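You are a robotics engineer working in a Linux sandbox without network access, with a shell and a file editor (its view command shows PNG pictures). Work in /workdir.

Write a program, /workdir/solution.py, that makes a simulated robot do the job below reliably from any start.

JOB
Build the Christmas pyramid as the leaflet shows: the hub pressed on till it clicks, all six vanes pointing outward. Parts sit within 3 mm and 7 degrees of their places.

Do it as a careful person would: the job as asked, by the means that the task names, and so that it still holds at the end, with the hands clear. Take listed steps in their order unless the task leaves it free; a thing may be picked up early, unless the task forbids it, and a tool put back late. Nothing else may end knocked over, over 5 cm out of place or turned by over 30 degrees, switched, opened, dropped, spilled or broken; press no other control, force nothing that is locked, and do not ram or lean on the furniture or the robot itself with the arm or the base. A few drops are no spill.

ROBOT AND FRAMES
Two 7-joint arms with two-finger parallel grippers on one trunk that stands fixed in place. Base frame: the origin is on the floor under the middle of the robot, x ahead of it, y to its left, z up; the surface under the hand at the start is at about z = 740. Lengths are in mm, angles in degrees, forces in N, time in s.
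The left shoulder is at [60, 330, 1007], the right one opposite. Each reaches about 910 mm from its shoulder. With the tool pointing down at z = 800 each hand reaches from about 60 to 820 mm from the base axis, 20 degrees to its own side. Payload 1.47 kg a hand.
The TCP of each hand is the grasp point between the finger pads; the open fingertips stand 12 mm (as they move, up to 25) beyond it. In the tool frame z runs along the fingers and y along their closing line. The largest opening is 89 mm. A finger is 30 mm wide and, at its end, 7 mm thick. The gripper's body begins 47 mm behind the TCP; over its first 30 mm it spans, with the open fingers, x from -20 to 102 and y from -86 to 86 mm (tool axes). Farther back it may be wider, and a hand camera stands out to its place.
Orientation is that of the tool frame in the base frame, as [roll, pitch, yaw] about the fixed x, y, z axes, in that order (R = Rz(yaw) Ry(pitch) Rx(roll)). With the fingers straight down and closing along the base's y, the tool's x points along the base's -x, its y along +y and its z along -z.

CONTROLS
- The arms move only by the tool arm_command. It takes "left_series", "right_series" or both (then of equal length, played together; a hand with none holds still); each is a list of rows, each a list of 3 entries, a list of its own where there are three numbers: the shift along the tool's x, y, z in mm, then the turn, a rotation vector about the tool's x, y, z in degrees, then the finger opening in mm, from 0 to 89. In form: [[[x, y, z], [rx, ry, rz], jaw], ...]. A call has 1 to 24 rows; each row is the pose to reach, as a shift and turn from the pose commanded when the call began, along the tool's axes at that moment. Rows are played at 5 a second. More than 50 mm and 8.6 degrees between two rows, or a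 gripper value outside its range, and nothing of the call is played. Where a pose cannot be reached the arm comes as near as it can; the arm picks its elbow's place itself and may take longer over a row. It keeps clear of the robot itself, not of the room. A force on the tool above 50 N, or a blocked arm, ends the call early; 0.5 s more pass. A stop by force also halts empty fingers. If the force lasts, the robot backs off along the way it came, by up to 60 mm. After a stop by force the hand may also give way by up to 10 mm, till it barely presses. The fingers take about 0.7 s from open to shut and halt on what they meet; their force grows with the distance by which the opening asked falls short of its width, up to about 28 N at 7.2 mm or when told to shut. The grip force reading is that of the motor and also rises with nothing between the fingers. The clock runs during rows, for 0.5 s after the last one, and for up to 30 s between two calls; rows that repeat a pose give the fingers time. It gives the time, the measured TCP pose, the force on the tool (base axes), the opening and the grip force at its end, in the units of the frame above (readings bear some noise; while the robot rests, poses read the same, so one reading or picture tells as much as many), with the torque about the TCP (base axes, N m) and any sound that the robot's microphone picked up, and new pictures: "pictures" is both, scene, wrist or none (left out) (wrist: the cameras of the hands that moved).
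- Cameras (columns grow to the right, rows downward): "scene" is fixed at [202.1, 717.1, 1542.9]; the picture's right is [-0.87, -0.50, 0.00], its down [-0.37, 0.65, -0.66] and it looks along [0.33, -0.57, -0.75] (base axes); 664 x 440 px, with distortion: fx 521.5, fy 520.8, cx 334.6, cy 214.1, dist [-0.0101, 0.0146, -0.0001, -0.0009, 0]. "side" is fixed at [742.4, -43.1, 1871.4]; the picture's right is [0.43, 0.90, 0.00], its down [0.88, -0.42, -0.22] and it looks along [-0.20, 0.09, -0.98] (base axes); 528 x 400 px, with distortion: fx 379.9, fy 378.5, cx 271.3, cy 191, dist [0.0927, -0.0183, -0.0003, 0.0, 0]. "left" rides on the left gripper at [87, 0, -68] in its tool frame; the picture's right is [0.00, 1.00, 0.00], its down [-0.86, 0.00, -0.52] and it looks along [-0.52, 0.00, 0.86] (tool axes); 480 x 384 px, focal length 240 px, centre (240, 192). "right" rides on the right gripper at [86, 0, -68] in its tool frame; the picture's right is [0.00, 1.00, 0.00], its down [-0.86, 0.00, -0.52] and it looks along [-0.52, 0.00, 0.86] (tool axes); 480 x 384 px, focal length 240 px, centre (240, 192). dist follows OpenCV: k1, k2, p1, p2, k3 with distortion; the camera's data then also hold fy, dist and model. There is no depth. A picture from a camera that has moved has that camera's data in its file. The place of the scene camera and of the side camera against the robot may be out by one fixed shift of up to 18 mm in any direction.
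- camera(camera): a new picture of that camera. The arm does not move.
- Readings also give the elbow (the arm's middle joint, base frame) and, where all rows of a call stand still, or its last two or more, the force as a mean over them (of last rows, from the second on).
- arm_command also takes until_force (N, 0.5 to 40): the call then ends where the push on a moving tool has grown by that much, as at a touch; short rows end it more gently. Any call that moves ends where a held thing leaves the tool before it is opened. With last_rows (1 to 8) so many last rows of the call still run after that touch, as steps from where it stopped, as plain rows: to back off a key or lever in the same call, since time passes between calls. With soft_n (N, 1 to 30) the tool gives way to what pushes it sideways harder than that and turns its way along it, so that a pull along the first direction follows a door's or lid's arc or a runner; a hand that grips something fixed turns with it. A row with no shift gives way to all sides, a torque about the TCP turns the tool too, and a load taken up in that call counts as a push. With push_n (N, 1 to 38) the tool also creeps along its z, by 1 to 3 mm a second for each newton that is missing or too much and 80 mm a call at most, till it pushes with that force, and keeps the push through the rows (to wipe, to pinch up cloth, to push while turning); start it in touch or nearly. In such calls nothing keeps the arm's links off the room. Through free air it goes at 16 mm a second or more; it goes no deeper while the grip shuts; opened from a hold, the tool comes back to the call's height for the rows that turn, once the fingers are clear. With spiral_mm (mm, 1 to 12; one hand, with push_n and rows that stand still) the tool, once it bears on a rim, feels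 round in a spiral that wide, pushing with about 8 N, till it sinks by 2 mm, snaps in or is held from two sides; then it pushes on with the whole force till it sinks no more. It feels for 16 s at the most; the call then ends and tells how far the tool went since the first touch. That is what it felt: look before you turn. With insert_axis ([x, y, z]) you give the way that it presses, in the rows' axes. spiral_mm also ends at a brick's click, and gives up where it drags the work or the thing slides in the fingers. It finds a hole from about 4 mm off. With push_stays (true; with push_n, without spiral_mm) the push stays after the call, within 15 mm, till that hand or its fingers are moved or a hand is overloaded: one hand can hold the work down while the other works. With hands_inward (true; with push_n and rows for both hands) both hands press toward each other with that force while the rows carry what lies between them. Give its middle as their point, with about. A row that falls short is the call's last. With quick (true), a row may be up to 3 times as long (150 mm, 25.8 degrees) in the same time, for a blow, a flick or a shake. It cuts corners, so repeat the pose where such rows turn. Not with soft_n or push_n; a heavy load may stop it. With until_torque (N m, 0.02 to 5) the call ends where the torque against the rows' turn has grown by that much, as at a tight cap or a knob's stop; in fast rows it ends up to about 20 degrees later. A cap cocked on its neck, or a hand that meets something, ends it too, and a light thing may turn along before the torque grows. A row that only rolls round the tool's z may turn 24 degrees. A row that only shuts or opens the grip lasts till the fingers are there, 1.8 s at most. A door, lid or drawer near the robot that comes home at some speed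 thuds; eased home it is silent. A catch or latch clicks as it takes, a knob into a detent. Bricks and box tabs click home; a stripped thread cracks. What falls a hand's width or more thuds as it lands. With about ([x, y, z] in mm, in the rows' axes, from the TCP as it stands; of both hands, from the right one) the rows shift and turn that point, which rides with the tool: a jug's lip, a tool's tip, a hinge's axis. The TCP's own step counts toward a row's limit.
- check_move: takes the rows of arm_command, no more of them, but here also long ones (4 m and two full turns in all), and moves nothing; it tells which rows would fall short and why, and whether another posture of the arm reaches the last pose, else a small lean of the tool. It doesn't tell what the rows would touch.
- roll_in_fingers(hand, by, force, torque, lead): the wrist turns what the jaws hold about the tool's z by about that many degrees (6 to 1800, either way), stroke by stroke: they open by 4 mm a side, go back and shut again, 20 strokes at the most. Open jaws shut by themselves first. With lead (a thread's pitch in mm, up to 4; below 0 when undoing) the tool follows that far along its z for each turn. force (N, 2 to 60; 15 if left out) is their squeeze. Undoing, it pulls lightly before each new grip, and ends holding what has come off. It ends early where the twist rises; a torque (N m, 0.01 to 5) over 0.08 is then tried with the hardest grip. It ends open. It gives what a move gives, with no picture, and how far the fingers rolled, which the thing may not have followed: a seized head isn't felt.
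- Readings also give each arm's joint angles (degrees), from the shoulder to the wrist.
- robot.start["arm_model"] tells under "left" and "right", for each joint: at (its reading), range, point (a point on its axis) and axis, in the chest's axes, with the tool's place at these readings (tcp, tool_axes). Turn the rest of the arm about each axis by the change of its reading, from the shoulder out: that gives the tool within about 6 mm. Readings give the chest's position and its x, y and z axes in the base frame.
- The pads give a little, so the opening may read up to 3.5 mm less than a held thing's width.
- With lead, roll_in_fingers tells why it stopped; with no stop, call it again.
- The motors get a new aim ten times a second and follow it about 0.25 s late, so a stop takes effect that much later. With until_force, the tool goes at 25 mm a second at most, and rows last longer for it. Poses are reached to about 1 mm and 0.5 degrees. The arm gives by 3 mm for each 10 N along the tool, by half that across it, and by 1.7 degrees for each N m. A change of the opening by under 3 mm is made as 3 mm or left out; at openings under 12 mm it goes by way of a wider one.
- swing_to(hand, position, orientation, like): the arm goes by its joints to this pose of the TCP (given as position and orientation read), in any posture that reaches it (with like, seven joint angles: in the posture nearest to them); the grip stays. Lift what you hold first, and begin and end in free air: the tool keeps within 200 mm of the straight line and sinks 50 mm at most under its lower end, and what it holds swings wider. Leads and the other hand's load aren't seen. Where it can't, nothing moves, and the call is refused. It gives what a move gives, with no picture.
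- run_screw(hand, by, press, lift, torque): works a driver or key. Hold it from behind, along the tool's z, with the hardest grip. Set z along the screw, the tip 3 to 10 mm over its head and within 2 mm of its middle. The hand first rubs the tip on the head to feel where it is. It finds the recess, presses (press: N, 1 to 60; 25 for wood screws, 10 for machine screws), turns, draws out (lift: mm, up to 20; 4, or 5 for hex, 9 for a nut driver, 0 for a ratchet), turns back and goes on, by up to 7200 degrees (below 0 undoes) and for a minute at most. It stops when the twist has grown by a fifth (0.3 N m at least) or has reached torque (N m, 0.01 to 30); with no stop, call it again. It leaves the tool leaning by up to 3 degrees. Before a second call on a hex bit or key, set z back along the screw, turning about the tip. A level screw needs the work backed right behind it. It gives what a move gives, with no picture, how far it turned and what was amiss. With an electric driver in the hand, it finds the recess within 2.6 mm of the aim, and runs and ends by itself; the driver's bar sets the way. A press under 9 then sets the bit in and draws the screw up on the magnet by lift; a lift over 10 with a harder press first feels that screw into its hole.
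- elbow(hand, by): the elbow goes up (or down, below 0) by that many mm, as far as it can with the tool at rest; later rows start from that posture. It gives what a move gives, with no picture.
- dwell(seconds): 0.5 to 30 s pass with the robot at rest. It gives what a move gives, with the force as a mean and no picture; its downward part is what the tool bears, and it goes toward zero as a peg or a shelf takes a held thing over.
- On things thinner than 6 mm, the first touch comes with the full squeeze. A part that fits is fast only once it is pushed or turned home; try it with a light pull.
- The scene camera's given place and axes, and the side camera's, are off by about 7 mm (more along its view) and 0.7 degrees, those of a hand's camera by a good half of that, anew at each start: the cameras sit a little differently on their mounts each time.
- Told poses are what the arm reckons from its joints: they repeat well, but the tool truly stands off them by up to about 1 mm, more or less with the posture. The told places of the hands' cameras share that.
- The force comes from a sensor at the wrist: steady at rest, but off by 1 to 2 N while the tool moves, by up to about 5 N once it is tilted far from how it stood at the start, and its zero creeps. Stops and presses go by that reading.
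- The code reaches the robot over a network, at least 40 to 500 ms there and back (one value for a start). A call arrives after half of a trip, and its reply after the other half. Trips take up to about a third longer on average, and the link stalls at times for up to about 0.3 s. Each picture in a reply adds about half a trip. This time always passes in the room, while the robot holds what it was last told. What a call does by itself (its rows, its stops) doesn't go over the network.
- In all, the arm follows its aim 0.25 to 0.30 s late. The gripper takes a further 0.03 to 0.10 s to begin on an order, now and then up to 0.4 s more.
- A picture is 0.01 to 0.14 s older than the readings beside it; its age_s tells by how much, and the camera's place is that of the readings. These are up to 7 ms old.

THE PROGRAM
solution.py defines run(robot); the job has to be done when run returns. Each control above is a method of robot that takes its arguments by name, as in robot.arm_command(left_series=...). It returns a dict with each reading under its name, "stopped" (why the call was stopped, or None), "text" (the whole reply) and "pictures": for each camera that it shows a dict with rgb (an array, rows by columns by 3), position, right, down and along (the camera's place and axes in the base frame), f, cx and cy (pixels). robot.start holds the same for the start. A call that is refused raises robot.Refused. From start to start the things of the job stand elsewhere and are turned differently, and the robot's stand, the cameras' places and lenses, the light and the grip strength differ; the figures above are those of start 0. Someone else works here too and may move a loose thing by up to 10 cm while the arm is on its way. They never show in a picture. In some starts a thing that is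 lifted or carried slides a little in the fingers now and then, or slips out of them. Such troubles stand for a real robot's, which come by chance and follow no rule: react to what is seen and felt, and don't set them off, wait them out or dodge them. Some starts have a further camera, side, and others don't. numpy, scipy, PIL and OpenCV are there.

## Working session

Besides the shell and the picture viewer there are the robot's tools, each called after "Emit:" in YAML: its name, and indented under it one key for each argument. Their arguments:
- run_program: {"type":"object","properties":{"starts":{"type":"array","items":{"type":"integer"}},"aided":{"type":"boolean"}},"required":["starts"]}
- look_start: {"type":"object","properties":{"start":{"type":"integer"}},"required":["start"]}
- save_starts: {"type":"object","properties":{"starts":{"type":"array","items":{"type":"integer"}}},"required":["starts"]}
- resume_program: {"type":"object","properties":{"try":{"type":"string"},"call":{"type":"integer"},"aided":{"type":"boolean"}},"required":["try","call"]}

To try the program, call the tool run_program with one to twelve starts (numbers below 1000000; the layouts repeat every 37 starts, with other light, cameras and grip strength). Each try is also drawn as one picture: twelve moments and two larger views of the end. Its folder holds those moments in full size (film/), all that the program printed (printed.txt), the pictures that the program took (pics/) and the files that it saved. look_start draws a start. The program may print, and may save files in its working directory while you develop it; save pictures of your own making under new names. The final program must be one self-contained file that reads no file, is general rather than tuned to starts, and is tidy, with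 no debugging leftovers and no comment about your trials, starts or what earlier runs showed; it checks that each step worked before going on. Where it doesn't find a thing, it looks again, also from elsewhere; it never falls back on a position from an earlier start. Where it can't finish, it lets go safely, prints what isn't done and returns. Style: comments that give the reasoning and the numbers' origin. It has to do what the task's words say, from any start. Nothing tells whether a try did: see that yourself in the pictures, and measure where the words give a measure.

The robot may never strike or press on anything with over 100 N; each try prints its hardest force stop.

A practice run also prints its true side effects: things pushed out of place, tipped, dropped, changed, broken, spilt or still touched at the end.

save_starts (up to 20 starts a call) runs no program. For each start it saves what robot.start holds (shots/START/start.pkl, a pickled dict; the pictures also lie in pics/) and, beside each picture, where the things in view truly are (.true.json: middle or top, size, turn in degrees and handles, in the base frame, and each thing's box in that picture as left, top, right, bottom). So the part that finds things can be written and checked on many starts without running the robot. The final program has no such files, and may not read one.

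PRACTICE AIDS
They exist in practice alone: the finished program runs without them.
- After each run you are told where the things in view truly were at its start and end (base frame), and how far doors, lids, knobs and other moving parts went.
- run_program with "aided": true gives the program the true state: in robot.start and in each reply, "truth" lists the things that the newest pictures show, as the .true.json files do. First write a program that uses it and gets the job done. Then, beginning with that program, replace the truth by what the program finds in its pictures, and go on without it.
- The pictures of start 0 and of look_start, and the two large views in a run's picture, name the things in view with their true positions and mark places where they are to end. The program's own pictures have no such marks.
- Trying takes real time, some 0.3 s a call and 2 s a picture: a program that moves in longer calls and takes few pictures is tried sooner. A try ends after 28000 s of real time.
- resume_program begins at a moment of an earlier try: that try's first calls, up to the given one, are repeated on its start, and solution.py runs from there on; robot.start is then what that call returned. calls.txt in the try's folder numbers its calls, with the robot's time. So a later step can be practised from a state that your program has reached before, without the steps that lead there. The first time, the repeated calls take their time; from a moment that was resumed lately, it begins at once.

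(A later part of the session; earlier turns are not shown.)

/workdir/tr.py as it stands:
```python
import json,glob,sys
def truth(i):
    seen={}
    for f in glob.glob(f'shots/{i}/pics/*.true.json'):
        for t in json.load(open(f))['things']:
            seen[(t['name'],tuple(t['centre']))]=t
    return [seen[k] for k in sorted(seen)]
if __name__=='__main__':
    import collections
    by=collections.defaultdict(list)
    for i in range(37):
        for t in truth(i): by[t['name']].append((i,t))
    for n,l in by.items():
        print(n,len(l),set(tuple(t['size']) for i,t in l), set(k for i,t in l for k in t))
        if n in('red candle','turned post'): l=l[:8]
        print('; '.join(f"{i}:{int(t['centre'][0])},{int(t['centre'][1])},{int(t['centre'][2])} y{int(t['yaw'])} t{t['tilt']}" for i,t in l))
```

```bash
cd /workdir; cat src/p7_plan.py
```

```text
# ---------------------------------------------------------------------------------------------
# Choosing a grasp that works at both ends
# ---------------------------------------------------------------------------------------------

BACK = 50.0  # the open fingers start this far from a grasp, and end this far from a seat
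HOVER = 8.0  # height of a part's foot over the mouth of its hole while both are measured
STAND_OFF = 130.0  # from there the two hands approach each other in a straight line
HANDOVER_COST = 1.5
LEAST_GAP = 1.3  # between a finger and anything that it is not to touch


class Grip:
    """A way to pinch a part: across its `width` along `closing`, with the pads over `patch`.

    The patch's points lie in the middle plane. Pads that cover `enough` of them hold firmly.
    """

    def __init__(self, kind, closing, width, patch, enough, cost=0.0):
        self.kind, self.closing, self.width = kind, closing, width
        self.patch, self.enough, self.cost = patch, enough, cost
        self.round = kind not in ('bar', 'vane')
        self.coarse = kind != 'vane' or width < 5  # only a vane's stem has to be met to the millimetre
        self.opening, self.release = width + 12, width + 8
        self.leans = range(-180, 180, 10) if kind == 'vane' else range(-90, 91, 15)
        self.yaws = range(0, PERIOD[kind], 15) if self.round and PERIOD[kind] else (0,)


def along_axis(low, high):
    return np.outer(np.arange(low + 0.5, high), Z)


def lattice(*spans, step=1.0):
    return box(*(np.arange(low + step / 2, high, step) if high > low else (low,) for low, high in spans))


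def blade_patch():
    points = lattice((5, 76), (-15, 15), (0, 0), step=3.0)
    return apply(BLADE, points[np.abs(points[:, 1]) < 5.3 + points[:, 0] * 0.165])


GRIPS = [Grip('spindle', Y, 15.8, along_axis(90, 117), 22),
         Grip('fir', Y, 20.6, along_axis(26, 34), 8),
         Grip('fir', Y, 22.8, along_axis(10, 18), 8, cost=0.5),
         Grip('post', Y, 21.0, along_axis(124, 140), 16),
         Grip('post', Y, 17.0, along_axis(44, 112), 25, cost=0.3),
         Grip('bar', Y, 28.0, lattice((-20, 20), (0, 0), (0, 16), step=2.0), 85),
         Grip('candle', Y, 13.8, along_axis(24, 62), 20),
         Grip('hub', Y, 63.8, along_axis(0, HUB_TOP), 14),
         *(Grip('vane', way * Y, 5.8, lattice((-4.4, 4.4), (0, 0), (13, 48)), 70) for way in (1, -1)),
         *(Grip('vane', way * X, 8.8, lattice((0, 0), (-2.9, 2.9), (13, 48)), 55) for way in (1, -1)),
         *(Grip('vane', way * BLADE[:3, 2], 2.4, blade_patch(), 28, cost=0.3) for way in (1, -1))]


def off_finger(points, x, tip, half_x, length, rounding):
    """Distances of points from a finger's face (below 0 on it), for finger places (x, tip) in rows."""
    dx = np.abs(points[:, 0] - x[:, None]) - half_x + rounding
    dz = np.abs(points[:, 2] - tip[:, None] + length / 2) - length / 2 + rounding
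    return np.hypot(np.maximum(dx, 0), np.maximum(dz, 0)) + np.minimum(np.maximum(dx, dz), 0) - rounding


@lru_cache(maxsize=None)
def pad_places(grip, lean):
    """Tool poses in the part's frame that pinch it from one direction, and their costs, the best first."""
    down = np.cross(grip.closing, np.cross(grip.closing, Z))
    tool = frame(grip.patch.mean(0), grip.closing, apply(turn(lean * grip.closing), down))
    patch, skin = apply(inv(tool), grip.patch), apply(inv(tool), SHAPES[grip.kind].skin)
    (x0, _, z0), (x1, _, z1) = patch.min(0), patch.max(0)
    x, _, tip = lattice((x0 - 12, x1 + 12), (0, 0), (z0 + 3, z1 + 20), step=1.0 + grip.coarse).T
    # Round things squirt out of the pads' edge, so they count only from some way in.
    inside = -off_finger(patch, x, tip - 1.4, 14.6, 37, 2.4)
    covered = ramp(inside, 2, 6) if grip.round else ramp(inside, -0.5, 1.5)
    hold = np.minimum(covered.sum(1) / grip.enough, 1)
    x, tip, covered, hold = (values[hold > 0.35] for values in (x, tip, covered, hold))
    wider = skin[(np.abs(skin[:, 1]) > grip.width / 2 + 0.4) & (np.abs(skin[:, 1]) < grip.opening / 2 + 8)]
    clear = off_finger(wider, x, tip, 16.2, 60, 4.5).min(1, initial=ROOMY)
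    centre = covered @ patch / covered.sum(1, keepdims=True)
    # A push on the part's foot twists it out of the pads the more, the farther they are off its axis.
    lever = norm(apply(tool, centre)[:, :2])
    cost = (grip.cost + 4 * (1 - hold) ** 2 + 1.2 * ramp(clear, 4.5, LEAST_GAP) + 0.015 * lever
            + 0.015 * np.hypot(centre[:, 0] - x, tip - centre[:, 2] - 11))
    order = [k for k in np.argsort(cost) if clear[k] > LEAST_GAP]
    tools = np.tile(tool, (len(order), 1, 1))
    tools[:, :3, 3] = apply(tool, np.c_[x, 0 * x, tip - fingertip(grip.width)][order])
    return tools, cost[order]


@lru_cache(maxsize=None)
def finger_corners(opening):
    corners = pads(opening).points
    return corners[ConvexHull(corners).vertices]


@lru_cache(maxsize=None)
def spins(kind):
    """The turns about its axis that leave a part the same."""
    return np.array([turn(yaw * Z) for yaw in range(0, 360, PERIOD[kind] or 15)])


def unlike_grasps(grip, lean, at=None, obstacles=None):
    """Yields a few grasps from one direction, with their costs; the fingers clear what the part lies on."""
    grasps, costs = pad_places(grip, lean)
    left = np.ones(len(grasps), bool)
    if obstacles:
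        tools = at @ grasps
        corners = finger_corners(round(grip.opening)) @ tools[:, :3, :3].transpose(0, 2, 1) + tools[:, None, :3, 3]
        left = corners[..., 2].min(1) > TABLE + LEAST_GAP
        left[left] = obstacles.flat_gaps(corners[left]).min(1) > LEAST_GAP
    for spacing in (3, 4, 5, 6, 8, 10, 12, 12):
        if left.any():
            k = left.argmax()
            left &= norm(grasps[:, :3, 3] - grasps[k, :3, 3]) > spacing
            yield grasps[k], costs[k]


def hands_gap(tool, opening, other, other_opening, detail=half_hand):
    """The gap between two grippers; with `pads` for the detail, between their fingers only."""
    shape = detail(round(opening))
    local = shape.near(inv(other) @ tool, coarse_skin(detail(round(other_opening))), 10, mirrored=True)[0]
    return shape.gaps(local).min(initial=10)


@lru_cache(maxsize=None)
def coarse_skin(shape):
    return np.vstack(both_sides([shape.points, shape.skin[::5]])).T.copy()


class End:
    """One end of a carry: the part's pose and the tool's, in a seat or else where it is picked up."""

    def __init__(self, at, seat, tool, joints, cost):
        self.at, self.seat, self.tool, self.joints, self.cost = at, seat, tool, joints, cost
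        self.rise = 45.0 + (seat.depth if seat else 5)  # from there up the part may be swung
        self.way_out = -tool[:3, 2]  # of the open fingers
        self.postures, self.hopeless = None, False

    @property
    def ready(self):
        return pose(BACK * self.way_out) @ self.tool

    @property
    def top(self):
        return pose(self.rise * Z) @ self.tool


def reach(arm, spots, grasps, effort=0.3):
    """For each (pose, seat) spot and its grasp, the end that the arm makes of it, or None."""
    tools = np.array([at for at, _ in spots]) @ grasps
    down = np.flatnonzero(tools[:, 2, 2] < [0.3 if seat else -0.15 for _, seat in spots])
    ends = [None] * len(spots)
    for k, joints, cost in zip(down, *arm.chain.solve(tools[down], arm.joints, effort)):
        at, seat = spots[k]
        if np.isfinite(cost):
            if seat:
                # The hand's own camera should have the part's foot in its picture, and near.
                foot = apply(inv(tools[k] @ arm.mount.at), at[:3, 3])
                cost += 1.2 * ramp(abs(np.degrees(np.arctan2(foot[1], foot[2])) + 3), 28, 38) + norm(foot) / 400
            ends[k] = End(at, seat, tools[k], joints, cost + 0.5 * (1 + tools[k, 2, 2]))
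    return ends


class Hold:
    """One arm's grasp of a part, and the best of the ends that it has in mind, worked out when asked for.

    Holds from the same direction share their `rough` ends, so a hopeless one is tried only once.
    """

    def __init__(self, arm, part, grip, lean, grasp, weakness, rough, obstacles, effort=0.3):
        self.arm, self.part, self.grip, self.lean, self.grasp = arm, part, grip, lean, grasp
        self.weakness, self.rough, self.obstacles, self.effort = weakness, rough, obstacles, effort
        self.least = min((end.cost for end in rough), default=np.inf)

    @cached_property
    def end(self):
        rough, best = [end for end in self.rough if not end.hopeless], None
        ends = reach(self.arm, [(end.at, end.seat) for end in rough], self.grasp, self.effort) if rough else []
        for end, like in sorted(((end, like) for end, like in zip(ends, rough) if end), key=lambda pair: pair[0].cost):
            if best and best.cost < end.cost + 0.2:
                break
            end.cost += self.tightness(end)
            like.hopeless = end.hopeless
            if end.cost < (best.cost if best else np.inf):
                best = end
        return best

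    @property
    def cost(self):
        return self.end.cost if self.end else np.inf

    def tightness(self, end):
        """The cost of the gaps on the ways into and out of an end; infinite if one is too small."""
        def gap(things, way, distances, opening):
            smallest = 8
            for distance in distances:
                if smallest > LEAST_GAP:
                    smallest = things.hand_gap(pose(way * distance) @ end.tool, opening, smallest)
            return smallest

        obstacles, grip, chain = self.obstacles, self.grip, self.arm.chain
        opening = grip.release if end.seat else grip.opening
        # Fingers may come near the table; in a seat they need room for the corrections too.
        least = gap(obstacles, Z, (0,), opening) - 0.5 * bool(end.seat)
        end.hopeless = least < -9 or obstacles.ball_gaps(chain.balls(end.joints)[:, :-6]).min() < -12
        if least < LEAST_GAP or end.hopeless:
            return np.inf
        least = min(least if end.seat else ROOMY, gap(obstacles, Z, (4, 14, 28, end.rise), grip.width))
        if least < LEAST_GAP:
            return np.inf
        own = Obstacles([Thing(self.part.kind, end.at)], np.inf, -np.inf)
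        room = -np.inf
        for way in (end.way_out, unit(end.way_out + Z), Z):
            if room < min(least, 4):
                more = min(gap(obstacles, way, (4, 12, 25, BACK), opening), 3 * gap(own, way, (0, 10, 25), opening) - 2)
                if more > room + 0.5:
                    room, end.way_out = more, way
        least = min(least, room)
        if least > LEAST_GAP:
            end.postures = straight_postures(chain, [end.tool, end.ready, end.top], end.joints)
        if end.postures is None:
            return np.inf
        balls = chain.balls(end.postures)
        if obstacles.ball_gaps(balls[:, :-6]).min() < 0 or at_trunk(balls).any():
            return np.inf
        buried = not end.seat and obstacles.load_gap(self.part, pose(18 * Z) @ end.at) < 1.5
        return 1.5 * ramp(least, 7, LEAST_GAP) + 2 * buried


def straight_postures(chain, tools, like):
    """Postures for poses near one another, if they are so alike that rows lead from one to the next."""
    postures, costs = chain.solve(tools, like, effort=10)
    return postures if np.isfinite(costs).all() and np.abs(postures - postures[0]).max() < 38 else None


class Plan:
    """A hold that picks the part up and one that places it; they meet if they are of different arms."""

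    def __init__(self, cost, pick, place, meeting=None):
        self.cost, self.pick, self.place, self.meeting = cost, pick, place, meeting


class Meeting:
    """Where a part changes hands: the taker's grasp, and each arm's tool poses and postures, near and far."""

    def __init__(self, grasp, tools, postures):
        self.grasp, self.tools, self.postures = grasp, tools, postures


class Planner(Watcher):
    """Searches parts, grasps and arms for the carry that is firmest and has the most room."""

    def directions(self, part, arm, poses, seat, only=None, effort=0.3):
        """For each direction of grasp (grip, lean, yaw), the ends that the arm reaches among the poses."""
        keys = [(grip, lean, yaw) for grip in GRIPS if grip.kind == part.kind for lean in grip.leans for yaw in grip.yaws
                if only in (None, (grip, lean)) and len(pad_places(grip, lean)[0])]
        grasps = np.repeat([turn(yaw * Z) @ pad_places(grip, lean)[0][0] for grip, lean, yaw in keys], len(poses), 0)
        ends = reach(arm, [(at, seat) for at in poses] * len(keys), grasps, effort)
        found = {key: list(filter(None, ends[k * len(poses):][:len(poses)])) for k, key in enumerate(keys)}
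        return {key: rough for key, rough in found.items() if rough}

    def picks(self, part, like=None):
        """All holds that may pick the part up; or just those `like` one for which the arm stands ready."""
        at, obstacles, holds = part.at, self.obstacles(part).around(part.middle), []
        effort = 8 if like else 0.3
        if not PERIOD[part.kind]:
            # A round part may be given any turn; with a level y, it can be pinched where it lies.
            at = frame(at[:3, 3], np.cross(at[:3, 2], Z if part.tilt > 3 else at[:3, 3] * (1, 1, 0)), at[:3, 2])
        for arm in [like.arm] if like else self.arms:
            for (grip, lean, yaw), rough in self.directions(
                    part, arm, at @ spins(part.kind), None, like and (like.grip, like.lean), effort).items():
                roomiest = max(rough, key=lambda end: apply(end.tool, finger_corners(round(grip.opening)))[:, 2].min())
                holds += [Hold(arm, part, grip, lean, turn(yaw * Z) @ grasp, weakness, rough, obstacles, effort)
                          for grasp, weakness in unlike_grasps(grip, lean, roomiest.at @ turn(yaw * Z), obstacles)]
        return holds

    def places(self, part, seat, arms):
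        """All holds that may put such a part into the seat."""
        at = self.seat_pose(seat)
        obstacles = self.obstacles(part).around(at[:3, 3])
        return [Hold(arm, part, grip, lean, turn(yaw * Z) @ grasp, weakness, rough, obstacles)
                for arm in arms for (grip, lean, yaw), rough in self.directions(part, arm, at @ spins(part.kind), seat).items()
                for grasp, weakness in unlike_grasps(grip, lean)]

    def place_with(self, hold, seats, obstacles=None):
        """The hold with the same arm and grasp that puts the part into one of the seats."""
        spots = [(at, seat) for seat in seats for at in self.seat_pose(seat) @ spins(hold.part.kind)]
        obstacles = obstacles or self.obstacles(hold.part).around(spots[0][0][:3, 3])
        return Hold(hold.arm, hold.part, hold.grip, hold.lean, hold.grasp, hold.weakness,
                    list(filter(None, reach(hold.arm, spots, hold.grasp))), obstacles)

    def direct_plan(self, picks, places):
        """The best plan in which one arm does it all."""
        def direction(hold):
            return hold.arm, hold.grip, hold.lean, round(azimuth(hold.grasp[:3, 1]))

        like, best, patience = {direction(place): place for place in places}, None, 0
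        same = {(place.arm, place.grasp.tobytes()): place for place in places}
        pairs = [(pick, like[direction(pick)]) for pick in picks if direction(pick) in like]
        for pick, other in sorted(pairs, key=lambda pair: pair[0].weakness + pair[0].least + pair[1].least):
            # The longer the search goes on after a first plan, the more a better one has to promise.
            most = best.cost - pick.weakness if best else np.inf
            if pick.least + other.least > most - 0.2 - 0.01 * patience:
                break
            place = same.setdefault((pick.arm, pick.grasp.tobytes()), Hold(
                pick.arm, pick.part, pick.grip, pick.lean, pick.grasp, pick.weakness, other.rough, other.obstacles))
            if pick.least + place.cost < most and pick.cost + place.cost < most:
                best = Plan(pick.weakness + pick.cost + place.cost, pick, place)
            patience += bool(best)
        return best

    def handover_plan(self, picks, places, most=np.inf):
        """The best plan that costs less than `most` in which one arm picks the part up and the other places it."""
        bounds = [np.array([hold.weakness + hold.least for hold in holds]) for holds in (picks, places)]
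        costs = np.add.outer(*bounds) + HANDOVER_COST
        costs[np.equal.outer([pick.arm.side for pick in picks], [place.arm.side for place in places])] = np.inf
        checked, tries = set(), 0
        while costs.size and costs.min() < most and tries < 4000:
            i, j = np.unravel_index(costs.argmin(), costs.shape)
            pick, place = picks[i], places[j]
            if pick not in checked:
                checked.add(pick)
                costs[i] += pick.cost - pick.least
            elif place not in checked:
                checked.add(place)
                costs[:, j] += place.cost - place.least
            else:
                meeting = self.meeting(pick, place)
                if meeting:
                    return Plan(costs[i, j], pick, place, meeting)
                costs[i, j], tries = np.inf, tries + 1
        return None

    def meeting(self, giver, taker):
        """Finds how the two hands fit on the part together, and where both arms can then be."""
        grasps = spins(giver.part.kind)[::1 if PERIOD[giver.part.kind] else 2] @ taker.grasp
        # Hands that point at each other are farthest apart.
        for grasp in sorted(grasps, key=lambda grasp: grasp[:3, 2] @ giver.grasp[:3, 2])[:7]:
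            meeting = self.hands_fit(giver.grasp, giver.grip, grasp, taker.grip, 3.5) and self.meeting_place(giver, taker, grasp)
            if meeting:
                return meeting
        return None

    @staticmethod
    def hands_fit(giver, givers_grip, taker, takers_grip, least):
        """Whether the taker's open fingers can come in, and the giver's then go out, with a gap to spare."""
        return all(hands_gap(giver, givers_grip.width, taker @ pose(-back * Z), takers_grip.opening, detail) > least + 0.1 * back
                   and hands_gap(giver @ pose(-back * Z), givers_grip.release, taker, takers_grip.width, detail) > least + 0.1 * back
                   for detail, back in ((pads, 0), (half_hand, 0), (half_hand, 15), (half_hand, 40)))

    def meeting_place(self, giver, taker, grasp):
        """Over the table, and low, so that a part that is lost does not fall far."""
        axes = Rotation.random(600, random_state=0).as_matrix()
        axes = axes[((axes @ giver.grasp[:3, 2]) @ (0, np.sign(giver.arm.chain.shoulder[1]), 0) < 0.2)
                    & ((axes @ giver.grasp[:3, 2])[:, 2] < 0.1) & ((axes @ grasp[:3, 2])[:, 2] < 0.1)][:80]
        x = max(self.table[1, 0] - TABLE_DEPTH + 110, 450)
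        poses = np.array([pose((x, y, z), a) for a in axes for y in (-130, 130) for z in (TABLE + 200, TABLE + 320)]).reshape(-1, 4, 4)
        arms, grasps, obstacles = (giver.arm, taker.arm), (giver.grasp, grasp), self.obstacles(giver.part)
        solved = [arm.chain.solve(poses @ own, arm.joints, 0.3) for arm, own in zip(arms, grasps)]
        costs = solved[0][1] + solved[1][1] + (poses[:, 2, 3] - TABLE) / 300
        for k in np.argsort(costs)[:min(np.isfinite(costs).sum(), 40)]:
            tools = [poses[k] @ own @ np.array([np.eye(4), pose(-STAND_OFF * Z)]) for own in grasps]
            postures = [straight_postures(arm.chain, own, joints[k]) for arm, own, (joints, _) in zip(arms, tools, solved)]
            if any(own is None for own in postures):
                continue
            one, two = balls = [arm.chain.balls(own) for arm, own in zip(arms, postures)]
            apart_by = min(arm_gaps(one[:, :-6], two).min(), arm_gaps(two[:, :-6], one).min(),
                           arm_gaps(one[1:], two[:1])[0] - 5, arm_gaps(two[1:], one[:1])[0] - 5)
            if apart_by > ARMS_APART and all(obstacles.ball_gaps(own).min() > 15 and not at_trunk(own).any() for own in balls):
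                return Meeting(grasp, tools, postures)
        return None

    def plan(self, parts, seats):
        """The best plan for the first of the seats that can be filled with one of the parts, or None."""
        picks = [hold for part in parts for hold in self.picks(part)]
        for seat in seats if picks else ():
            places = self.places(parts[0], seat, self.arms)
            direct = self.direct_plan(picks, places)
            plan = self.handover_plan(picks, places, direct.cost if direct else np.inf) or direct
            if plan:
                return plan
        return None
```

```bash
cd /workdir; cat src/p8_skills.py; cat rec.py x_orbit.py
```

```text
# ---------------------------------------------------------------------------------------------
# Picking up, handing over, putting in
# ---------------------------------------------------------------------------------------------

TOUCH = 4.0  # a push of this much is a touch; the sensor errs by up to 2 N while the tool moves
COARSE, FINE = (14, 9, 5, 3, 2), (5, 3, 2, 2)  # how far from the model's outline edges are sought, in pixels


def eyes_round(target, distances, elevations, step=20):
    return np.array([target + distance * (np.cos(up) * heading(a) + np.sin(up) * Z)
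                     for distance in distances for up in np.radians(elevations) for a in range(0, 360, step)])


def off_square(eyes, target, other_eye):
    """Rates eyes by how nearly they look at the target from the same side as another, or from across."""
    return 2.5 * (unit(eyes - target) @ unit(other_eye - target)) ** 2


def turned_like(kind, seat, at):
    """The seat's pose, turned about its axis as near to the part's pose as the part's likeness allows."""
    local = inv(seat) @ at
    yaw = np.degrees(np.arctan2(local[1, 0] - local[0, 1], local[0, 0] + local[1, 1]))
    period = PERIOD[kind]
    return seat @ turn((period * round(yaw / period) if period else yaw) * Z)


class Handler(Planner):
    """The moves that handle a part, each with the looks that go with it."""

    def confirm(self, part, views):
        """Measures a loose part in new views. Its older views count too, as long as they agree."""
        screens = screens_of(self.things, part)
        fresh = fit(views, [self.body_of(part)], screens, COARSE, slack=0.3, spacing=3)[0]
        log('  confirm', part.kind, 'merit %.2f' % merit(fresh), 'moved %.1f' % differ(part.kind, fresh.at, part.at))
        if not self.shows(part.kind, fresh, views):
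            return False
        agree = differ(part.kind, fresh.at, part.at) < 7
        part.views = views + part.views[:4] * int(agree)
        bodies = []
        for at in [fresh.at] + look_alikes(part.kind, fresh.at) * (not part.close):
            body = self.body_of(Thing(part.kind, at))
            bodies.append(fit(part.views, [body], screens, FINE, slack=0.6, spacing=3)[0])
        # A look-alike has to be clearly better than the pose that earlier views have chosen.
        body = max(bodies, key=lambda body: merit(body) + 0.03 * (body is bodies[0]))
        log('   ', np.round([merit(b) for b in bodies], 2), 'unsure %.2f' % body.unsure(part.shape.middle), np.round(apply(body.at, part.shape.middle), 1), 'tilt %.1f' % angle(body.at[:3, 2], Z))
        part.at = body.at
        return True

    def lose(self, part, why):
        self.forget(part)
        self.last_seen = part.middle
        raise Mishap(f'a {part.kind} {why}')

    def get_ready(self, hold):
        """Brings the open hand before the part and measures it. Tells whether the plan still fits."""
        arm, part, end = hold.arm, hold.part, hold.end
        part.at = end.at
        if arm.jaw != hold.grip.opening:
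            arm.set_jaw(hold.grip.opening)
        self.make_room(arm, end.postures)
        views = []
        if not part.close:
            eyes = eyes_round(part.middle, (130 + part.shape.radius,), (45, 65, 85))
            costs = 0.7 * off_square(eyes, part.middle, (end.ready @ arm.mount.at)[:3, 3])
            views.append(self.look_from(arm, eyes, part.middle, costs, sights=apply(part.at, part.shape.centres),
                                        hand_side=-0.7 * end.tool[:3, 0]))
            if views[0] and not self.confirm(part, views[:]):
                self.lose(part, 'is not where it was')
            if differ(part.kind, part.at, end.at) > 6:
                part.close = True
                return False
        self.travel(arm, end.postures[1], end.ready)
        if not self.confirm(part, [self.snap(arm)]):
            self.lose(part, 'is not where it was')
        part.close = True
        return differ(part.kind, part.at, end.at) < 6

    def reach_in(self, arm, tool, way_out):
        """Brings the open fingers round a part, slowly for the last 5 mm. Tells whether they got there."""
        start = arm.at
        arm.move(pose(max((start - tool)[:3, 3] @ way_out - 5, 20) * way_out) @ tool)
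        arm.move(pose(5 * way_out) @ tool, step=5, until_force=TOUCH + 2)
        if not arm.stopped:
            arm.move(tool, step=1.5, until_force=TOUCH)
        short = apart(arm.at, tool)[0]
        log('  reach_in short %.1f' % short, arm.stopped, np.round(arm.force, 1))
        if short > 2.5:
            arm.move(start)
        elif arm.stopped:
            arm.shift(0.6 * way_out)
        return short <= 2.5

    def pinch(self, arm, part, grip):
        """Shuts the fingers. Tells whether they halt at the part's width, less what the pads give."""
        arm.set_jaw(0)
        log('  pinch width %.1f of %.1f' % (arm.width, grip.width), np.round(arm.force, 1))
        return -3.5 < arm.width - grip.width < 2 and arm.width > 0.3 * grip.width

    def take(self, arm, part, grip):
        """Notes the part as held. The fingers have drawn it into their middle plane."""
        in_hand = inv(arm.at) @ part.at
        centre = apply(in_hand, grip.patch.mean(0))
        in_hand = pose(-centre[1] * Y) @ in_hand
        arm.held, arm.in_hand, arm.grip = part, in_hand, grip
        part.at, part.views, part.close, part.seat = arm.at @ in_hand, [], False, None

    def pick_up(self, hold):
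        arm, part, end = hold.arm, hold.part, hold.end
        if not self.reach_in(arm, part.at @ hold.grasp, end.way_out):
            part.close = False
            raise Mishap(f'the fingers met something on their way to a {part.kind}')
        if not self.pinch(arm, part, hold.grip):
            arm.set_jaw(hold.grip.opening)
            arm.shift(BACK * end.way_out)
            part.close, part.views = False, []
            raise Mishap(f'the fingers missed a {part.kind}')
        self.take(arm, part, hold.grip)
        arm.shift(20 * Z, step=4)
        arm.shift((end.rise - 20) * Z)
        self.check_held(arm)

    def held_body(self, arm, doubt=1.0):
        """A held part can slide and turn in the plane of the pads, but hardly out of it."""
        joint = inv(arm.in_hand) @ pose((fingertip(arm.width) - 10) * Z)
        return Body(arm.held.shape, arm.held.at, doubt * np.array((2.5, 0.7, 2.5, 1.5, 5, 1.5)), joint)

    def check_held(self, arm, views=()):
        """Measures the part in the fingers; if it isn't where it was, it is sought slid and turned."""
        part, views = arm.held, [self.snap(arm), *views]
        screens = screens_of(self.things, part)
        body = fit(views, [self.held_body(arm)], screens, COARSE, slack=1.0)[0]
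        if merit(body) < 0.6 and arm.width > 0.3 * arm.grip.width:
            bodies = [body]
            for step in itertools.product((-6, 0, 6), (0,), (0, 7), (0,), (-30, -14, 0, 14, 30), (0,)):
                other = self.held_body(arm, 1.5)
                other.nudge(np.array(step))
                other.guess = other.at
                bodies += fit(views, [other], screens, (12, 7, 3, 2), slack=1.0, spacing=7)
            body = max(bodies, key=merit)
        log('  held merit %.2f' % merit(body), np.round(body.strayed(), 1), 'width %.1f' % arm.width)
        if merit(body) < 0.35 or arm.width < 0.3 * arm.grip.width:
            self.lost_hold(arm)
        self.hold_at(arm, body.at)

    def hold_at(self, arm, at):
        arm.held.at, arm.in_hand = at, inv(arm.at) @ at

    def lost_hold(self, arm):
        part = arm.held
        if arm.width < 0.3 * arm.grip.width:
            arm.held = None
            self.lose(part, 'has slipped out of the fingers')
        raise Mishap(f'a {part.kind} sits badly in the fingers')

    def present_hold(self, arm):
        return Hold(arm, arm.held, arm.grip, None, inv(arm.in_hand), 0.0, [], None)

    def hand_over(self, giver, place, meeting):
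        """The taker measures the part in the giver's fingers and grips it; only then does the giver let go."""
        taker, part = place.arm, giver.held
        self.make_room(giver, meeting.postures[0])
        self.travel(giver, meeting.postures[0][0], meeting.tools[0][0])
        if taker.jaw != place.grip.opening:
            taker.set_jaw(place.grip.opening)
        self.travel(taker, meeting.postures[1][1], meeting.tools[1][1], others_yield=False)
        self.check_held(giver, [self.snap(taker)])
        if not self.hands_fit(giver.at, giver.grip, part.at @ meeting.grasp, place.grip, 1.5):
            return False
        taker.move(part.at @ meeting.grasp @ pose(-40 * Z))
        views = [self.snap(taker), self.snap(giver)]
        body = fit(views, [Body(part.shape, part.at, (3, 3, 3, 1.5, 1.5, 1.5))], screens_of(self.things, part), COARSE, slack=1.2)[0]
        log('  taker sees %.2f' % merit(body), np.round(body.strayed(), 1))
        tool = body.at @ meeting.grasp
        taken = merit(body) > 0.4 and self.reach_in(taker, tool, -tool[:3, 2]) and self.pinch(taker, part, place.grip)
        leaver, opening = (giver, giver.grip.release) if taken else (taker, place.grip.opening)
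        if leaver.jaw != opening:
            leaver.set_jaw(opening)
        if taken:
            giver.held, part.at = None, body.at
            self.take(taker, part, place.grip)
        leaver.move(leaver.at @ pose(-30 * Z), step=6, rest=0)
        leaver.move(leaver.at @ pose((30 - STAND_OFF) * Z))
        self.check_held(taker if taken else giver)
        return taken

    def supports(self, seat):
        """What a part meets on its way into the seat."""
        kinds = {'bar': ('base', 'post', 'spindle'), 'hub': ('spindle', 'bar')}.get(seat.kind, (seat.host,))
        return [thing for kind in kinds for thing in self.built(kind)]

    def post_watch(self, arm, end):
        """Sends the free hand to where it sees the hole from the side, and returns its picture."""
        helper, seat = self.other(arm), end.seat
        mouth = end.at[:3, 3] + seat.depth * Z
        hover = pose((seat.depth + HOVER) * Z) @ end.tool
        eyes = eyes_round(mouth, (125, 170, 240), (20, 35, 50))
        costs = off_square(eyes, mouth, (hover @ arm.mount.at)[:3, 3]) + norm(eyes - mouth) / 70 + 0.8 * (unit(eyes - mouth)[:, 2] < 0.4)
        sights = mouth + np.array([(0, 0, HOVER + 3), (0, 0, HOVER + 12), *(ring(5, 1, sides=4))])
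        if helper.jaw != OPEN:
            helper.set_jaw(OPEN)
        return self.look_from(helper, eyes, mouth + 10 * Z, costs, sights=sights, keep_off=end.postures,
                              screens=[*arm.screens(hover), (HOUSING, hover)])

    def measure(self, views, things, reaches, arm=None):
        """Measures built things together, and with them the part that an arm holds. Returns the bodies."""
        bodies = [self.body_of(thing) for thing in things] + ([self.held_body(arm)] if arm else [])
        fit(views, bodies, screens_of(self.things, *things, arm and arm.held), reaches, slack=1.2, spacing=3)
        for thing, body in zip(things, bodies):
            if merit(body) > 0.35:
                self.update(thing, body.at)
        if arm and merit(bodies[-1]) > 0.35:
            self.hold_at(arm, bodies[-1].at)
        return bodies

    def target(self, seat, at, height):
        """The part's pose at a height over its seat. The bar goes by the rod first, and then by the pegs."""
        goal = turned_like(seat.kind, self.seat_pose(seat), at)
        if seat.kind == 'bar':
            pegs = np.array([apply(post.at, 150 * Z) for post in self.built('post')])
            middle = apply(self.built('spindle')[0].at, 186 * Z) if height > 25 else pegs.mean(0)
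            goal = turned_like('bar', pose((*middle[:2], goal[2, 3])) @ turn(azimuth(pegs[0] - pegs[1]) * Z), at)
        return goal @ pose(height * Z)

    def line_up(self, arm, seat, height, watching, reaches):
        """Looks with both hands and brings the part over its hole. Returns by how much it was off."""
        part = arm.held
        views = [self.snap(arm)] + ([self.snap(self.other(arm))] if watching else [])
        bodies = self.measure(views, self.supports(seat), reaches, arm)
        if merit(bodies[-1]) < 0.45:
            self.check_held(arm, views[1:])
        goal = self.target(seat, part.at, height)
        off = apply(inv(goal), part.at[:3, 3])
        log('  line_up', np.round([merit(b) for b in bodies], 2), 'off', np.round(off, 2), np.round(rotvec(inv(goal) @ part.at), 1),
            'unsure %.2f %.2f' % (bodies[-1].unsure(0 * Z), bodies[0].unsure(seat.on_host[:3, 3])), 'slip', np.round(bodies[-1].strayed(), 1))
        arm.go_exactly(goal @ inv(arm.in_hand), step=6)
        return norm(off[:2])

    def lower(self, arm, seat, height, force=TOUCH):
        """Lowers the part by feel to a height over its seat; returns the height that it got to."""
        goal = self.target(seat, arm.held.at, height)
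        down = apply(inv(goal), arm.held.at[:3, 3])[2]
        arm.shift(-down * goal[:3, 2], step=1.5, until_force=force)
        got = apply(inv(goal), arm.held.at[:3, 3])[2] + height
        log('  lower to %.1f got %.1f' % (height, got), arm.stopped, np.round(arm.force, 1), arm.text[arm.text.find('sound'):][:60] if 'sound' in arm.text else '')
        return got

    def insert(self, arm, seat, watching):
        """Brings the held part from over its hole into its seat."""
        for mouth, floor in ((seat.depth, 18), (14, -1.5)) if seat.kind == 'bar' else ((seat.depth, -1.5),):
            for attempt in range(6):
                for _ in range(3):
                    if self.line_up(arm, seat, mouth + 3, watching, FINE) < 0.6:
                        break
                got = self.lower(arm, seat, floor)
                if got < max(floor, 0) + 2.5 or (seat.kind == 'hub' and got < mouth - 4):
                    break
                arm.shift((mouth + 3 - got) * Z, step=3)
            else:
                raise Mishap(f'a {seat.kind} does not go in')
        if seat.kind == 'hub':
            self.lower(arm, seat, -12, 36)

    def put_in(self, hold):
        arm, part, end, seat = hold.arm, hold.part, hold.end, hold.end.seat
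        helper = self.other(arm)
        view = self.post_watch(arm, end)
        if view:
            bodies = self.measure([view], self.supports(seat), COARSE)
            log('  host', np.round([merit(b) for b in bodies], 2), np.round(bodies[0].strayed(), 1))
        stood = helper.at
        self.travel(arm, end.postures[2], end.top)
        if apart(helper.at, stood)[0] > 5 or not view:
            view = self.post_watch(arm, end)
        watching = bool(view)
        arm.move(self.target(seat, part.at, seat.depth + HOVER + 6) @ inv(arm.in_hand), step=10)
        self.line_up(arm, seat, seat.depth + 3, watching, COARSE)
        self.insert(arm, seat, watching)
        arm.set_jaw(hold.grip.release)
        arm.held, part.seat = None, seat
        arm.shift(BACK * end.way_out, step=8)
        views = [self.snap(arm)] + ([self.snap(helper)] if watching else [])
        body = self.measure(views, [*self.supports(seat), part], FINE)[-1]
        local = inv(turned_like(part.kind, self.seat_pose(seat), part.at)) @ part.at
        log('  seated merit %.2f' % merit(body), np.round(local[:3, 3], 1), np.round(rotvec(local), 1))
        if merit(body) < 0.35 or not self.sits(part.kind, part.at, seat):
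            self.lose(part, 'is not in its seat')


class Builder(Handler):
    def add(self, kind):
        seats = sorted(self.free_seats(kind), key=lambda seat: -self.seat_pose(seat)[0, 3])
        for _ in range(4):
            parts = [thing for thing in self.all_of(kind) if not thing.seat]
            plan = parts and self.plan(parts, seats)
            if not plan:
                raise Mishap(f'no way to put a {kind} in')
            log(kind, 't=%.0f call %d cpu %.0f' % (self.robot.t, self.robot.n, _time.process_time()), show(plan), np.round(plan.pick.part.middle), 'tilt %.0f' % plan.pick.part.tilt)
            if self.get_ready(plan.pick):
                break
        self.pick_up(plan.pick)
        arm = plan.pick.arm
        if plan.meeting:
            if not self.hand_over(arm, plan.place, plan.meeting):
                raise Mishap('handover failed')
            arm = plan.place.arm
        hold = self.place_with(self.present_hold(arm), [plan.place.end.seat])
        if not hold.end:
            raise Mishap('no place')
        self.put_in(hold)

    def build(self):
        self.first_look()
        for kind in ORDER:
            while self.free_seats(kind):
                self.add(kind)


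def run(robot):
    try:
        Builder(robot).build()
    except Mishap as mishap:
        print(mishap)


# ---- development recorder ----
import pickle as _pickle, time as _time, sys as _sys
np.set_printoptions(precision=2, suppress=True, linewidth=200)
_logf = []
def log(*a):
    if not _logf: _logf.extend([open('log.txt', 'w'), open('states.pkl', 'wb')])
    m = _M[-1]; n = getattr(m.robot, 'n', 0)
    print(n, ' '.join(' '.join(str(x) for x in a).split()), file=_logf[0], flush=True)
    _pickle.dump(dict(n=n, label=str(a[0]), things=[(t.kind, t.at, SEATS.index(t.seat) if t.seat else None) for t in m.things], table=m.table,
                      arms=[(b.mount.at, b.joints, b.at, b.width, m.things.index(b.held) if b.held in m.things else None) for b in m.arms]), _logf[1]); _logf[1].flush()
_M = []
_init = Mover.__init__
def _i(s, robot): _init(s, robot); _M.append(s)
Mover.__init__ = _i
def _sh(h): return f"{h.arm.side[0]}w{h.grip.width:.0f}l{h.lean}t{angle(h.end.tool[:3,2],-Z):.0f}({h.weakness:.1f},{h.cost:.1f})"
def show(p): return f"{p.cost:.1f} "+_sh(p.pick)+('=>' if p.meeting else '-')+_sh(p.place)
class Recorder:
    def __init__(s, robot):
        s.r = robot; s.start = robot.start; s.Refused = robot.Refused; s.f = open('rec.pkl', 'wb'); s.n = 0; s.t = 0
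        s.put(('start', {}, robot.start))
    def put(s, x):
        n, k, r = x
        if isinstance(r, dict):
            r = dict(r); r['pictures'] = {c: {**p, 'rgb': cv2.imencode('.png', p['rgb'])[1]} for c, p in (r.get('pictures') or {}).items() if c in ('left', 'right')}
        _pickle.dump((n, k, r, _time.process_time()), s.f); s.f.flush()
    def __getattr__(s, name):
        def call(**k):
            s.n += 1
            try: r = getattr(s.r, name)(**k)
            except s.Refused as e:
                s.put((name, k, str(e))); raise
            s.t = r.get('t', s.t); s.put((name, k, r)); return r
        return call
_run = run
def run(robot):
    _run(Recorder(robot))
def run(robot):
    m=Builder(robot);m.first_look()
    for kind in ('fir','candle','post','hub'):
        part=min((t for t in m.all_of(kind) if t.tilt<5),key=lambda t:t.middle[0])
        hs=sorted((h for h in m.picks(part) if abs(h.lean)<=30),key=lambda h:h.weakness+h.least+(h.grasp[2,3]<{'fir':45,'candle':72,'post':150,'hub':25}[kind]))
        h=next(h for h in hs if h.end);a=h.arm;b=m.other(a)
        m.shows=lambda *a:True
        m.get_ready(h);m.pick_up(h);back=a.at.copy();q=a.joints.copy();down=pose(-h.end.rise*Z)@back
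        T=frame((450,0,1150),X*np.sign(a.chain.shoulder[1]),(0,-0.3*np.sign(a.chain.shoulder[1]),-1))
        m.park(b);m.travel(a,a.chain.solve(T,a.joints)[0][0],T);m.check_held(a);b.set_jaw(OPEN)
        L=part.shape.points[:,2].max();used=[]
        for z,el in((.4,0),(.1,-15),(.4,15),(.2,-30),(.7,10),(.3,0)):
            c=apply(part.at,(0,0,z*L));eyes=eyes_round(c,(95+.3*L,125+.3*L,170+.3*L),(el-8,el,el+8),10)
            costs=norm(eyes-c)/40+sum((2*ramp(np.degrees(np.arccos(np.clip(unit(eyes-c)@u,-1,1))),30,0) for u in used),0)
            v=m.look_from(b,eyes,c,costs,sights=apply(part.at,np.outer((2,.3*L),Z)))
            if v: used.append(unit(v.eye-c));log('orbit',kind,np.round(v.eye-c))
        m.park(b);m.travel(a,q,back);a.move(pose(20*Z)@down);a.move(down,step=2,until_force=5);a.set_jaw(h.grip.opening);a.held=None;a.shift(60*h.end.way_out)
```

```bash
cd /workdir; cat rp.py tune.py t5.py; cat runs/010_start2/log.txt runs/010_start22/log.txt; tail -3 runs/010_start2/printed.txt; tail -3 runs/010_start22/calls.txt | cut -c1-400
```

```text
from dev import *
from tr import truth
def load(run):
    out=[];f=open(f'/workdir/runs/{run}/rec.pkl','rb')
    while True:
        try: out.append(pickle.load(f))
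        except (EOFError,pickle.UnpicklingError): return out
def unpack(r):
    r=dict(r);r['pictures']={c:{**p,'rgb':cv2.imdecode(p['rgb'],1)} for c,p in r['pictures'].items()};return r
def views_of(run,upto=None):
    """Mover after calibration, and all later views, by call number"""
    rec=load(run);rb=Replay(rec);m=Watcher(rb);vs={-k-1:v for k,v in enumerate(m.calibrate())}
    for n,(name,k,r,_) in enumerate(rec):
        if n<=rb.n or isinstance(r,str) or (upto and n not in upto and name=='camera'): continue
        if name=='camera': a=m.arms[k['camera']=='right'];vs[n]=m.view_of(a,unpack(r)['pictures'][a.side])
        elif 'left_position' in r:
            for a in m.arms: a.read(r)
    return m,vs
class End(BaseException): pass
class Replay:
    class Refused(Exception): pass
    def __init__(s,rec,stop=None): s.rec=rec;s.start=unpack(rec[0][2]);s.n=0;s.stop=stop or len(rec)
    def __getattr__(s,name):
        def call(**k):
            s.n+=1
            if s.n>=s.stop: raise End()
            n,kk,r,_=s.rec[s.n]
            if n!=name: raise End(f'diverged at {s.n}: {n} vs {name}')
            if isinstance(r,str): raise s.Refused(r)
            return unpack(r)
        return call
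def states(run):
    out=[];f=open(f'/workdir/runs/{run}/states.pkl','rb')
    while True:
        try: out.append(pickle.load(f))
        except (EOFError,pickle.UnpicklingError): return out
class Run:
    """m at a state; views by call number"""
    def __init__(s,run):
        from fake import Fake
        s.rec=load(run);s.st=states(run);s.m=Builder(Fake(unpack(s.rec[0][2])));s.at(s.st[0]['n'])
    def at(s,n,k=-1):
        st=[x for x in s.st if x['n']<=n];st=[x for x in st if x['n']==st[-1]['n']][k];m=s.m;m.things=[]
        for kind,at,seat in st['things']: m.things.append(Thing(kind,at));m.things[-1].seat=None if seat is None else SEATS[seat]
        m.table=st['table'];m.lowest=TABLE;m.wall=m.table[1,0]-10
        for a,(mo,j,at,w,h) in zip(m.arms,st['arms']):
            a.mount.at=mo;a.joints=j;a.at=at;a.width=w;a.held=None if h is None else m.things[h]
            if a.held: a.in_hand=inv(at)@a.held.at;a.grip=min((g for g in GRIPS if g.kind==a.held.kind),key=lambda g:abs(g.width-w))
        return m
    def view(s,n):
        name,k,r,_=s.rec[n];m=s.m;keep=[(a.at,a.joints,a.width,a.held) for a in m.arms]
        prev=next(x[2] for x in s.rec[n::-1] if not isinstance(x[2],str) and 'left_position' in x[2])
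        for a in m.arms: a.held=None;a.read(prev)
        a=m.arms[k['camera']=='right'];v=m.view_of(a,unpack(r)['pictures'][a.side])
        for a,x in zip(m.arms,keep): a.at,a.joints,a.width,a.held=x
        return v
    def last(s,n):
        """the pictures just before call n (inclusive)"""
        out=[]
        while s.rec[n][0] in('camera','dwell'): out=[n]*(s.rec[n][0]=='camera')+out;n-=1
        return out
    def show(s,ns,kinds=None,size=300,pad=25):
        ims=[];labels=[]
        for n in ns:
            m=s.at(n);T=[a.held for a in m.arms if a.held] if kinds is None else [t for t in m.things if t.kind in kinds]
            for c in s.last(n):
                v=s.view(c);ims.append(draw(v,[(t.shape,t.at) for t in T],screens_of(m.things,*T),size=size,pad=pad));labels.append(c)
        return ims,labels



def frames(run,stop=None):
    """replays with the present code; returns locals of each frame at the first exception"""
    rb=Replay(load(run),stop);rb.t=0;m=Builder(rb)
    try: m.build()
    except BaseException as e:
        print(repr(e));tb=e.__traceback__;out={}
        while tb: out[tb.tb_frame.f_code.co_name]=dict(tb.tb_frame.f_locals);tb=tb.tb_next
        return m,out
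from dev import *
def tune(make,par,data,iters=5,sig=1.0,reach=2.5,fixed=()):
    """make(par,view)->Shape ; data: list of (views, Body)"""
    names=[k for k in par if k not in fixed];p0=dict(par);par=dict(par)
    for it in range(iters):
        cache={}
        def sh(k,v):
            key=(k,getattr(v,'w',0))
            if key not in cache:
                q=dict(par)
                if k: q[k]+=.15
                cache[key]=make(q,v)
            return cache[key]
        n=len(names);H=np.zeros((n,n));g=np.zeros(n);allr=[]
        for views,b in data:
            b.shape_in=lambda v:sh(None,v)
            fit(views,[b],reaches=(6,4,3,2) if it==0 else (3,2),slack=getattr(b,'slack',.05))
            J=[];r=[];W=[]
            for vi,v in enumerate(views):
                pts,nr,c,w=outline(v,sh(None,v),b.at,v.screens,3)
                if not len(pts): continue
                uv,depth=v.project(apply(b.at,pts));pl,wo=find_edges(v,uv,nr,c,3)
                tr=wo/(1+(pl/1.)**2)**2;k=tr.argmax(1);e=np.arange(len(k));pl=pl[e,k];tr=np.minimum(tr[e,k],1)
                pull=np.c_[nr*v.f,-(nr*(uv-v.centre)).sum(1)]/depth[:,None]@v.camera[:3,:3].T;loc=pull@b.at[:3,:3]
                cols=[]
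                for nm in names:
                    q,n2,c2,_=outline(v,sh(nm,v),b.at,[],1);u2=v.project(apply(b.at,q))[0]
                    d,i=cKDTree(np.c_[u2,n2*6]).query(np.c_[uv,nr*6]);cols.append(np.where(d<2,((u2[i]-uv)*n2[i]).sum(1)/.15,0))
                S=np.zeros((len(pts),3*len(views)));S[:,3*vi:3*vi+3]=pull
                J.append(np.c_[np.array(cols).T,loc,np.radians(np.cross(pts-b.pivot,loc)),S]);r.append(pl);W.append(w*tr/.5**2)
            J,r,W=map(np.concatenate,(J,r,W));allr.append(np.abs(r[W>.5]))
            A=(J.T*W)@J;bb=(J.T*W)@r
            A[n:,n:]+=np.diag(np.r_[b.doubt,[getattr(b,'slack',.05)]*(3*len(views))]**-2.);bb[n:n+6]-=b.strayed()/b.doubt**2
            K=A[:n,n:]@np.linalg.inv(A[n:,n:]);H+=A[:n,:n]-K@A[n:,:n];g+=bb[:n]-K@bb[n:]
        H+=np.eye(n)/sig**2;g-=np.array([par[k]-p0[k] for k in names])/sig**2
        d=np.linalg.solve(H,g)
        for k,x in zip(names,d): par[k]+=x
    sd=np.sqrt(np.diag(np.linalg.inv(H)))
    print('mad',np.median(np.concatenate(allr)).round(3),' '.join(f'{k}={par[k]:.2f}±{s:.2f}' for k,s in zip(names,sd)))
    return par
from rp import *
from fake import Fake
def world(i):
    run=[r for r in glob.glob('runs/0*') if int(r.split('start')[1])%37==i and os.path.exists(r+'/rec.pkl')][0]
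    start=unpack(pickle.load(open(run+'/rec.pkl','rb'))[2]);m=Planner(Fake(start));w=pickle.load(open(f'worlds/{i}.pkl','rb'))
    m.things=[Thing(k,a) for k,a in w['things']];m.table=w['table'];m.lowest=TABLE;m.wall=m.table[1,0]-10
    for a in m.arms: a.joints=m.home(a)
    return m
def sh(h): return f"{h.arm.side[0]}w{h.grip.width:.0f}l{h.lean}t{angle(h.end.tool[:3,2],-Z):.0f}({h.weakness:.1f},{h.cost:.1f})"
def show(p):
    return f"{p.cost:.1f} "+(sh(p.pick)+'=>' if p.meeting else '')+sh(p.place)
if __name__=='__main__':
  for i in map(int,sys.argv[2:]):
    m=world(i);print('==',i,np.round(m.all_of('base')[0].at[:2,3]))
    for kind in ORDER:
        o=[]
        while m.free_seats(kind):
            parts=[t for t in m.all_of(kind) if not t.seat];t0=time.time()
            if kind not in sys.argv[1] and sys.argv[1]!='all' or not parts:
                s=m.free_seats(kind)[0]
                if not parts: parts=[Thing(kind,np.eye(4))];m.things+=parts
                parts[0].at=m.seat_pose(s);parts[0].seat=s;continue
            p=m.plan(parts,sorted(m.free_seats(kind),key=lambda s:-m.seat_pose(s)[0,3]))
            if not p:
                o.append('NONE %.0fs '%(time.time()-t0)+' '.join(f'{np.round(t.middle)} t{t.tilt:.0f} y{t.at[2,1]:.1f}' for t in parts));s=m.free_seats(kind)[0];parts[0].at=m.seat_pose(s);parts[0].seat=s;continue
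            o.append(show(p)+' T%.0f %.0fs'%(p.pick.part.tilt,time.time()-t0))
            p.pick.part.at=m.seat_pose(p.place.end.seat);p.pick.part.seat=p.place.end.seat
        if o: print(kind,' | '.join(o),flush=True)
37 confirm fir merit 0.83 moved 2.1
37 [0.92] unsure 0.61 [345.5 374.8 769. ] tilt 0.7
41 confirm fir merit 0.73 moved 3.6
41 [0.87] unsure 0.36 [344.7 373.7 769.8] tilt 1.1
44 reach_in short 0.9 None [-0.3 0.2 0.3]
45 pinch width 20.7 of 20.6 [-0.4 0.1 0.4]
48 held merit 0.58 [ 5.5 -0.5 -3.8 -1.7 -14. 0.7] width 20.7
52 held merit 0.73 [ 1.8 -0.8 -1.8 0.6 -1.3 -0.4] width 20.7
37 confirm fir merit 0.80 moved 1.8
37 [0.89] unsure 0.46 [223.8 -67. 770. ] tilt 0.5
41 confirm fir merit 0.81 moved 1.7
41 [0.91] unsure 0.38 [223.5 -66. 769.1] tilt 0.1
44 reach_in short 0.9 None [0.1 0.1 0.4]
45 pinch width 20.8 of 20.6 [0.2 0.2 0.2]
48 held merit 0.83 [-0.4 -0.7 -0.2 -0.4 1.4 -0.1] width 20.8
52 held merit 0.74 [-0.3 -0.2 0.4 -0.2 0.1 0. ] width 20.8
57 orbit fir [ 140. -117. -50.]
  File "solution.py", line 1256, in follow
    raise Mishap(f'the {arm.side} arm would not swing: {refusal}') from refusal
<run_path>.Mishap: the right arm would not swing: it found no way there; nothing moved
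56 122.6 s dwell
57 123.1 s camera
58 127.1 s swing_to
```

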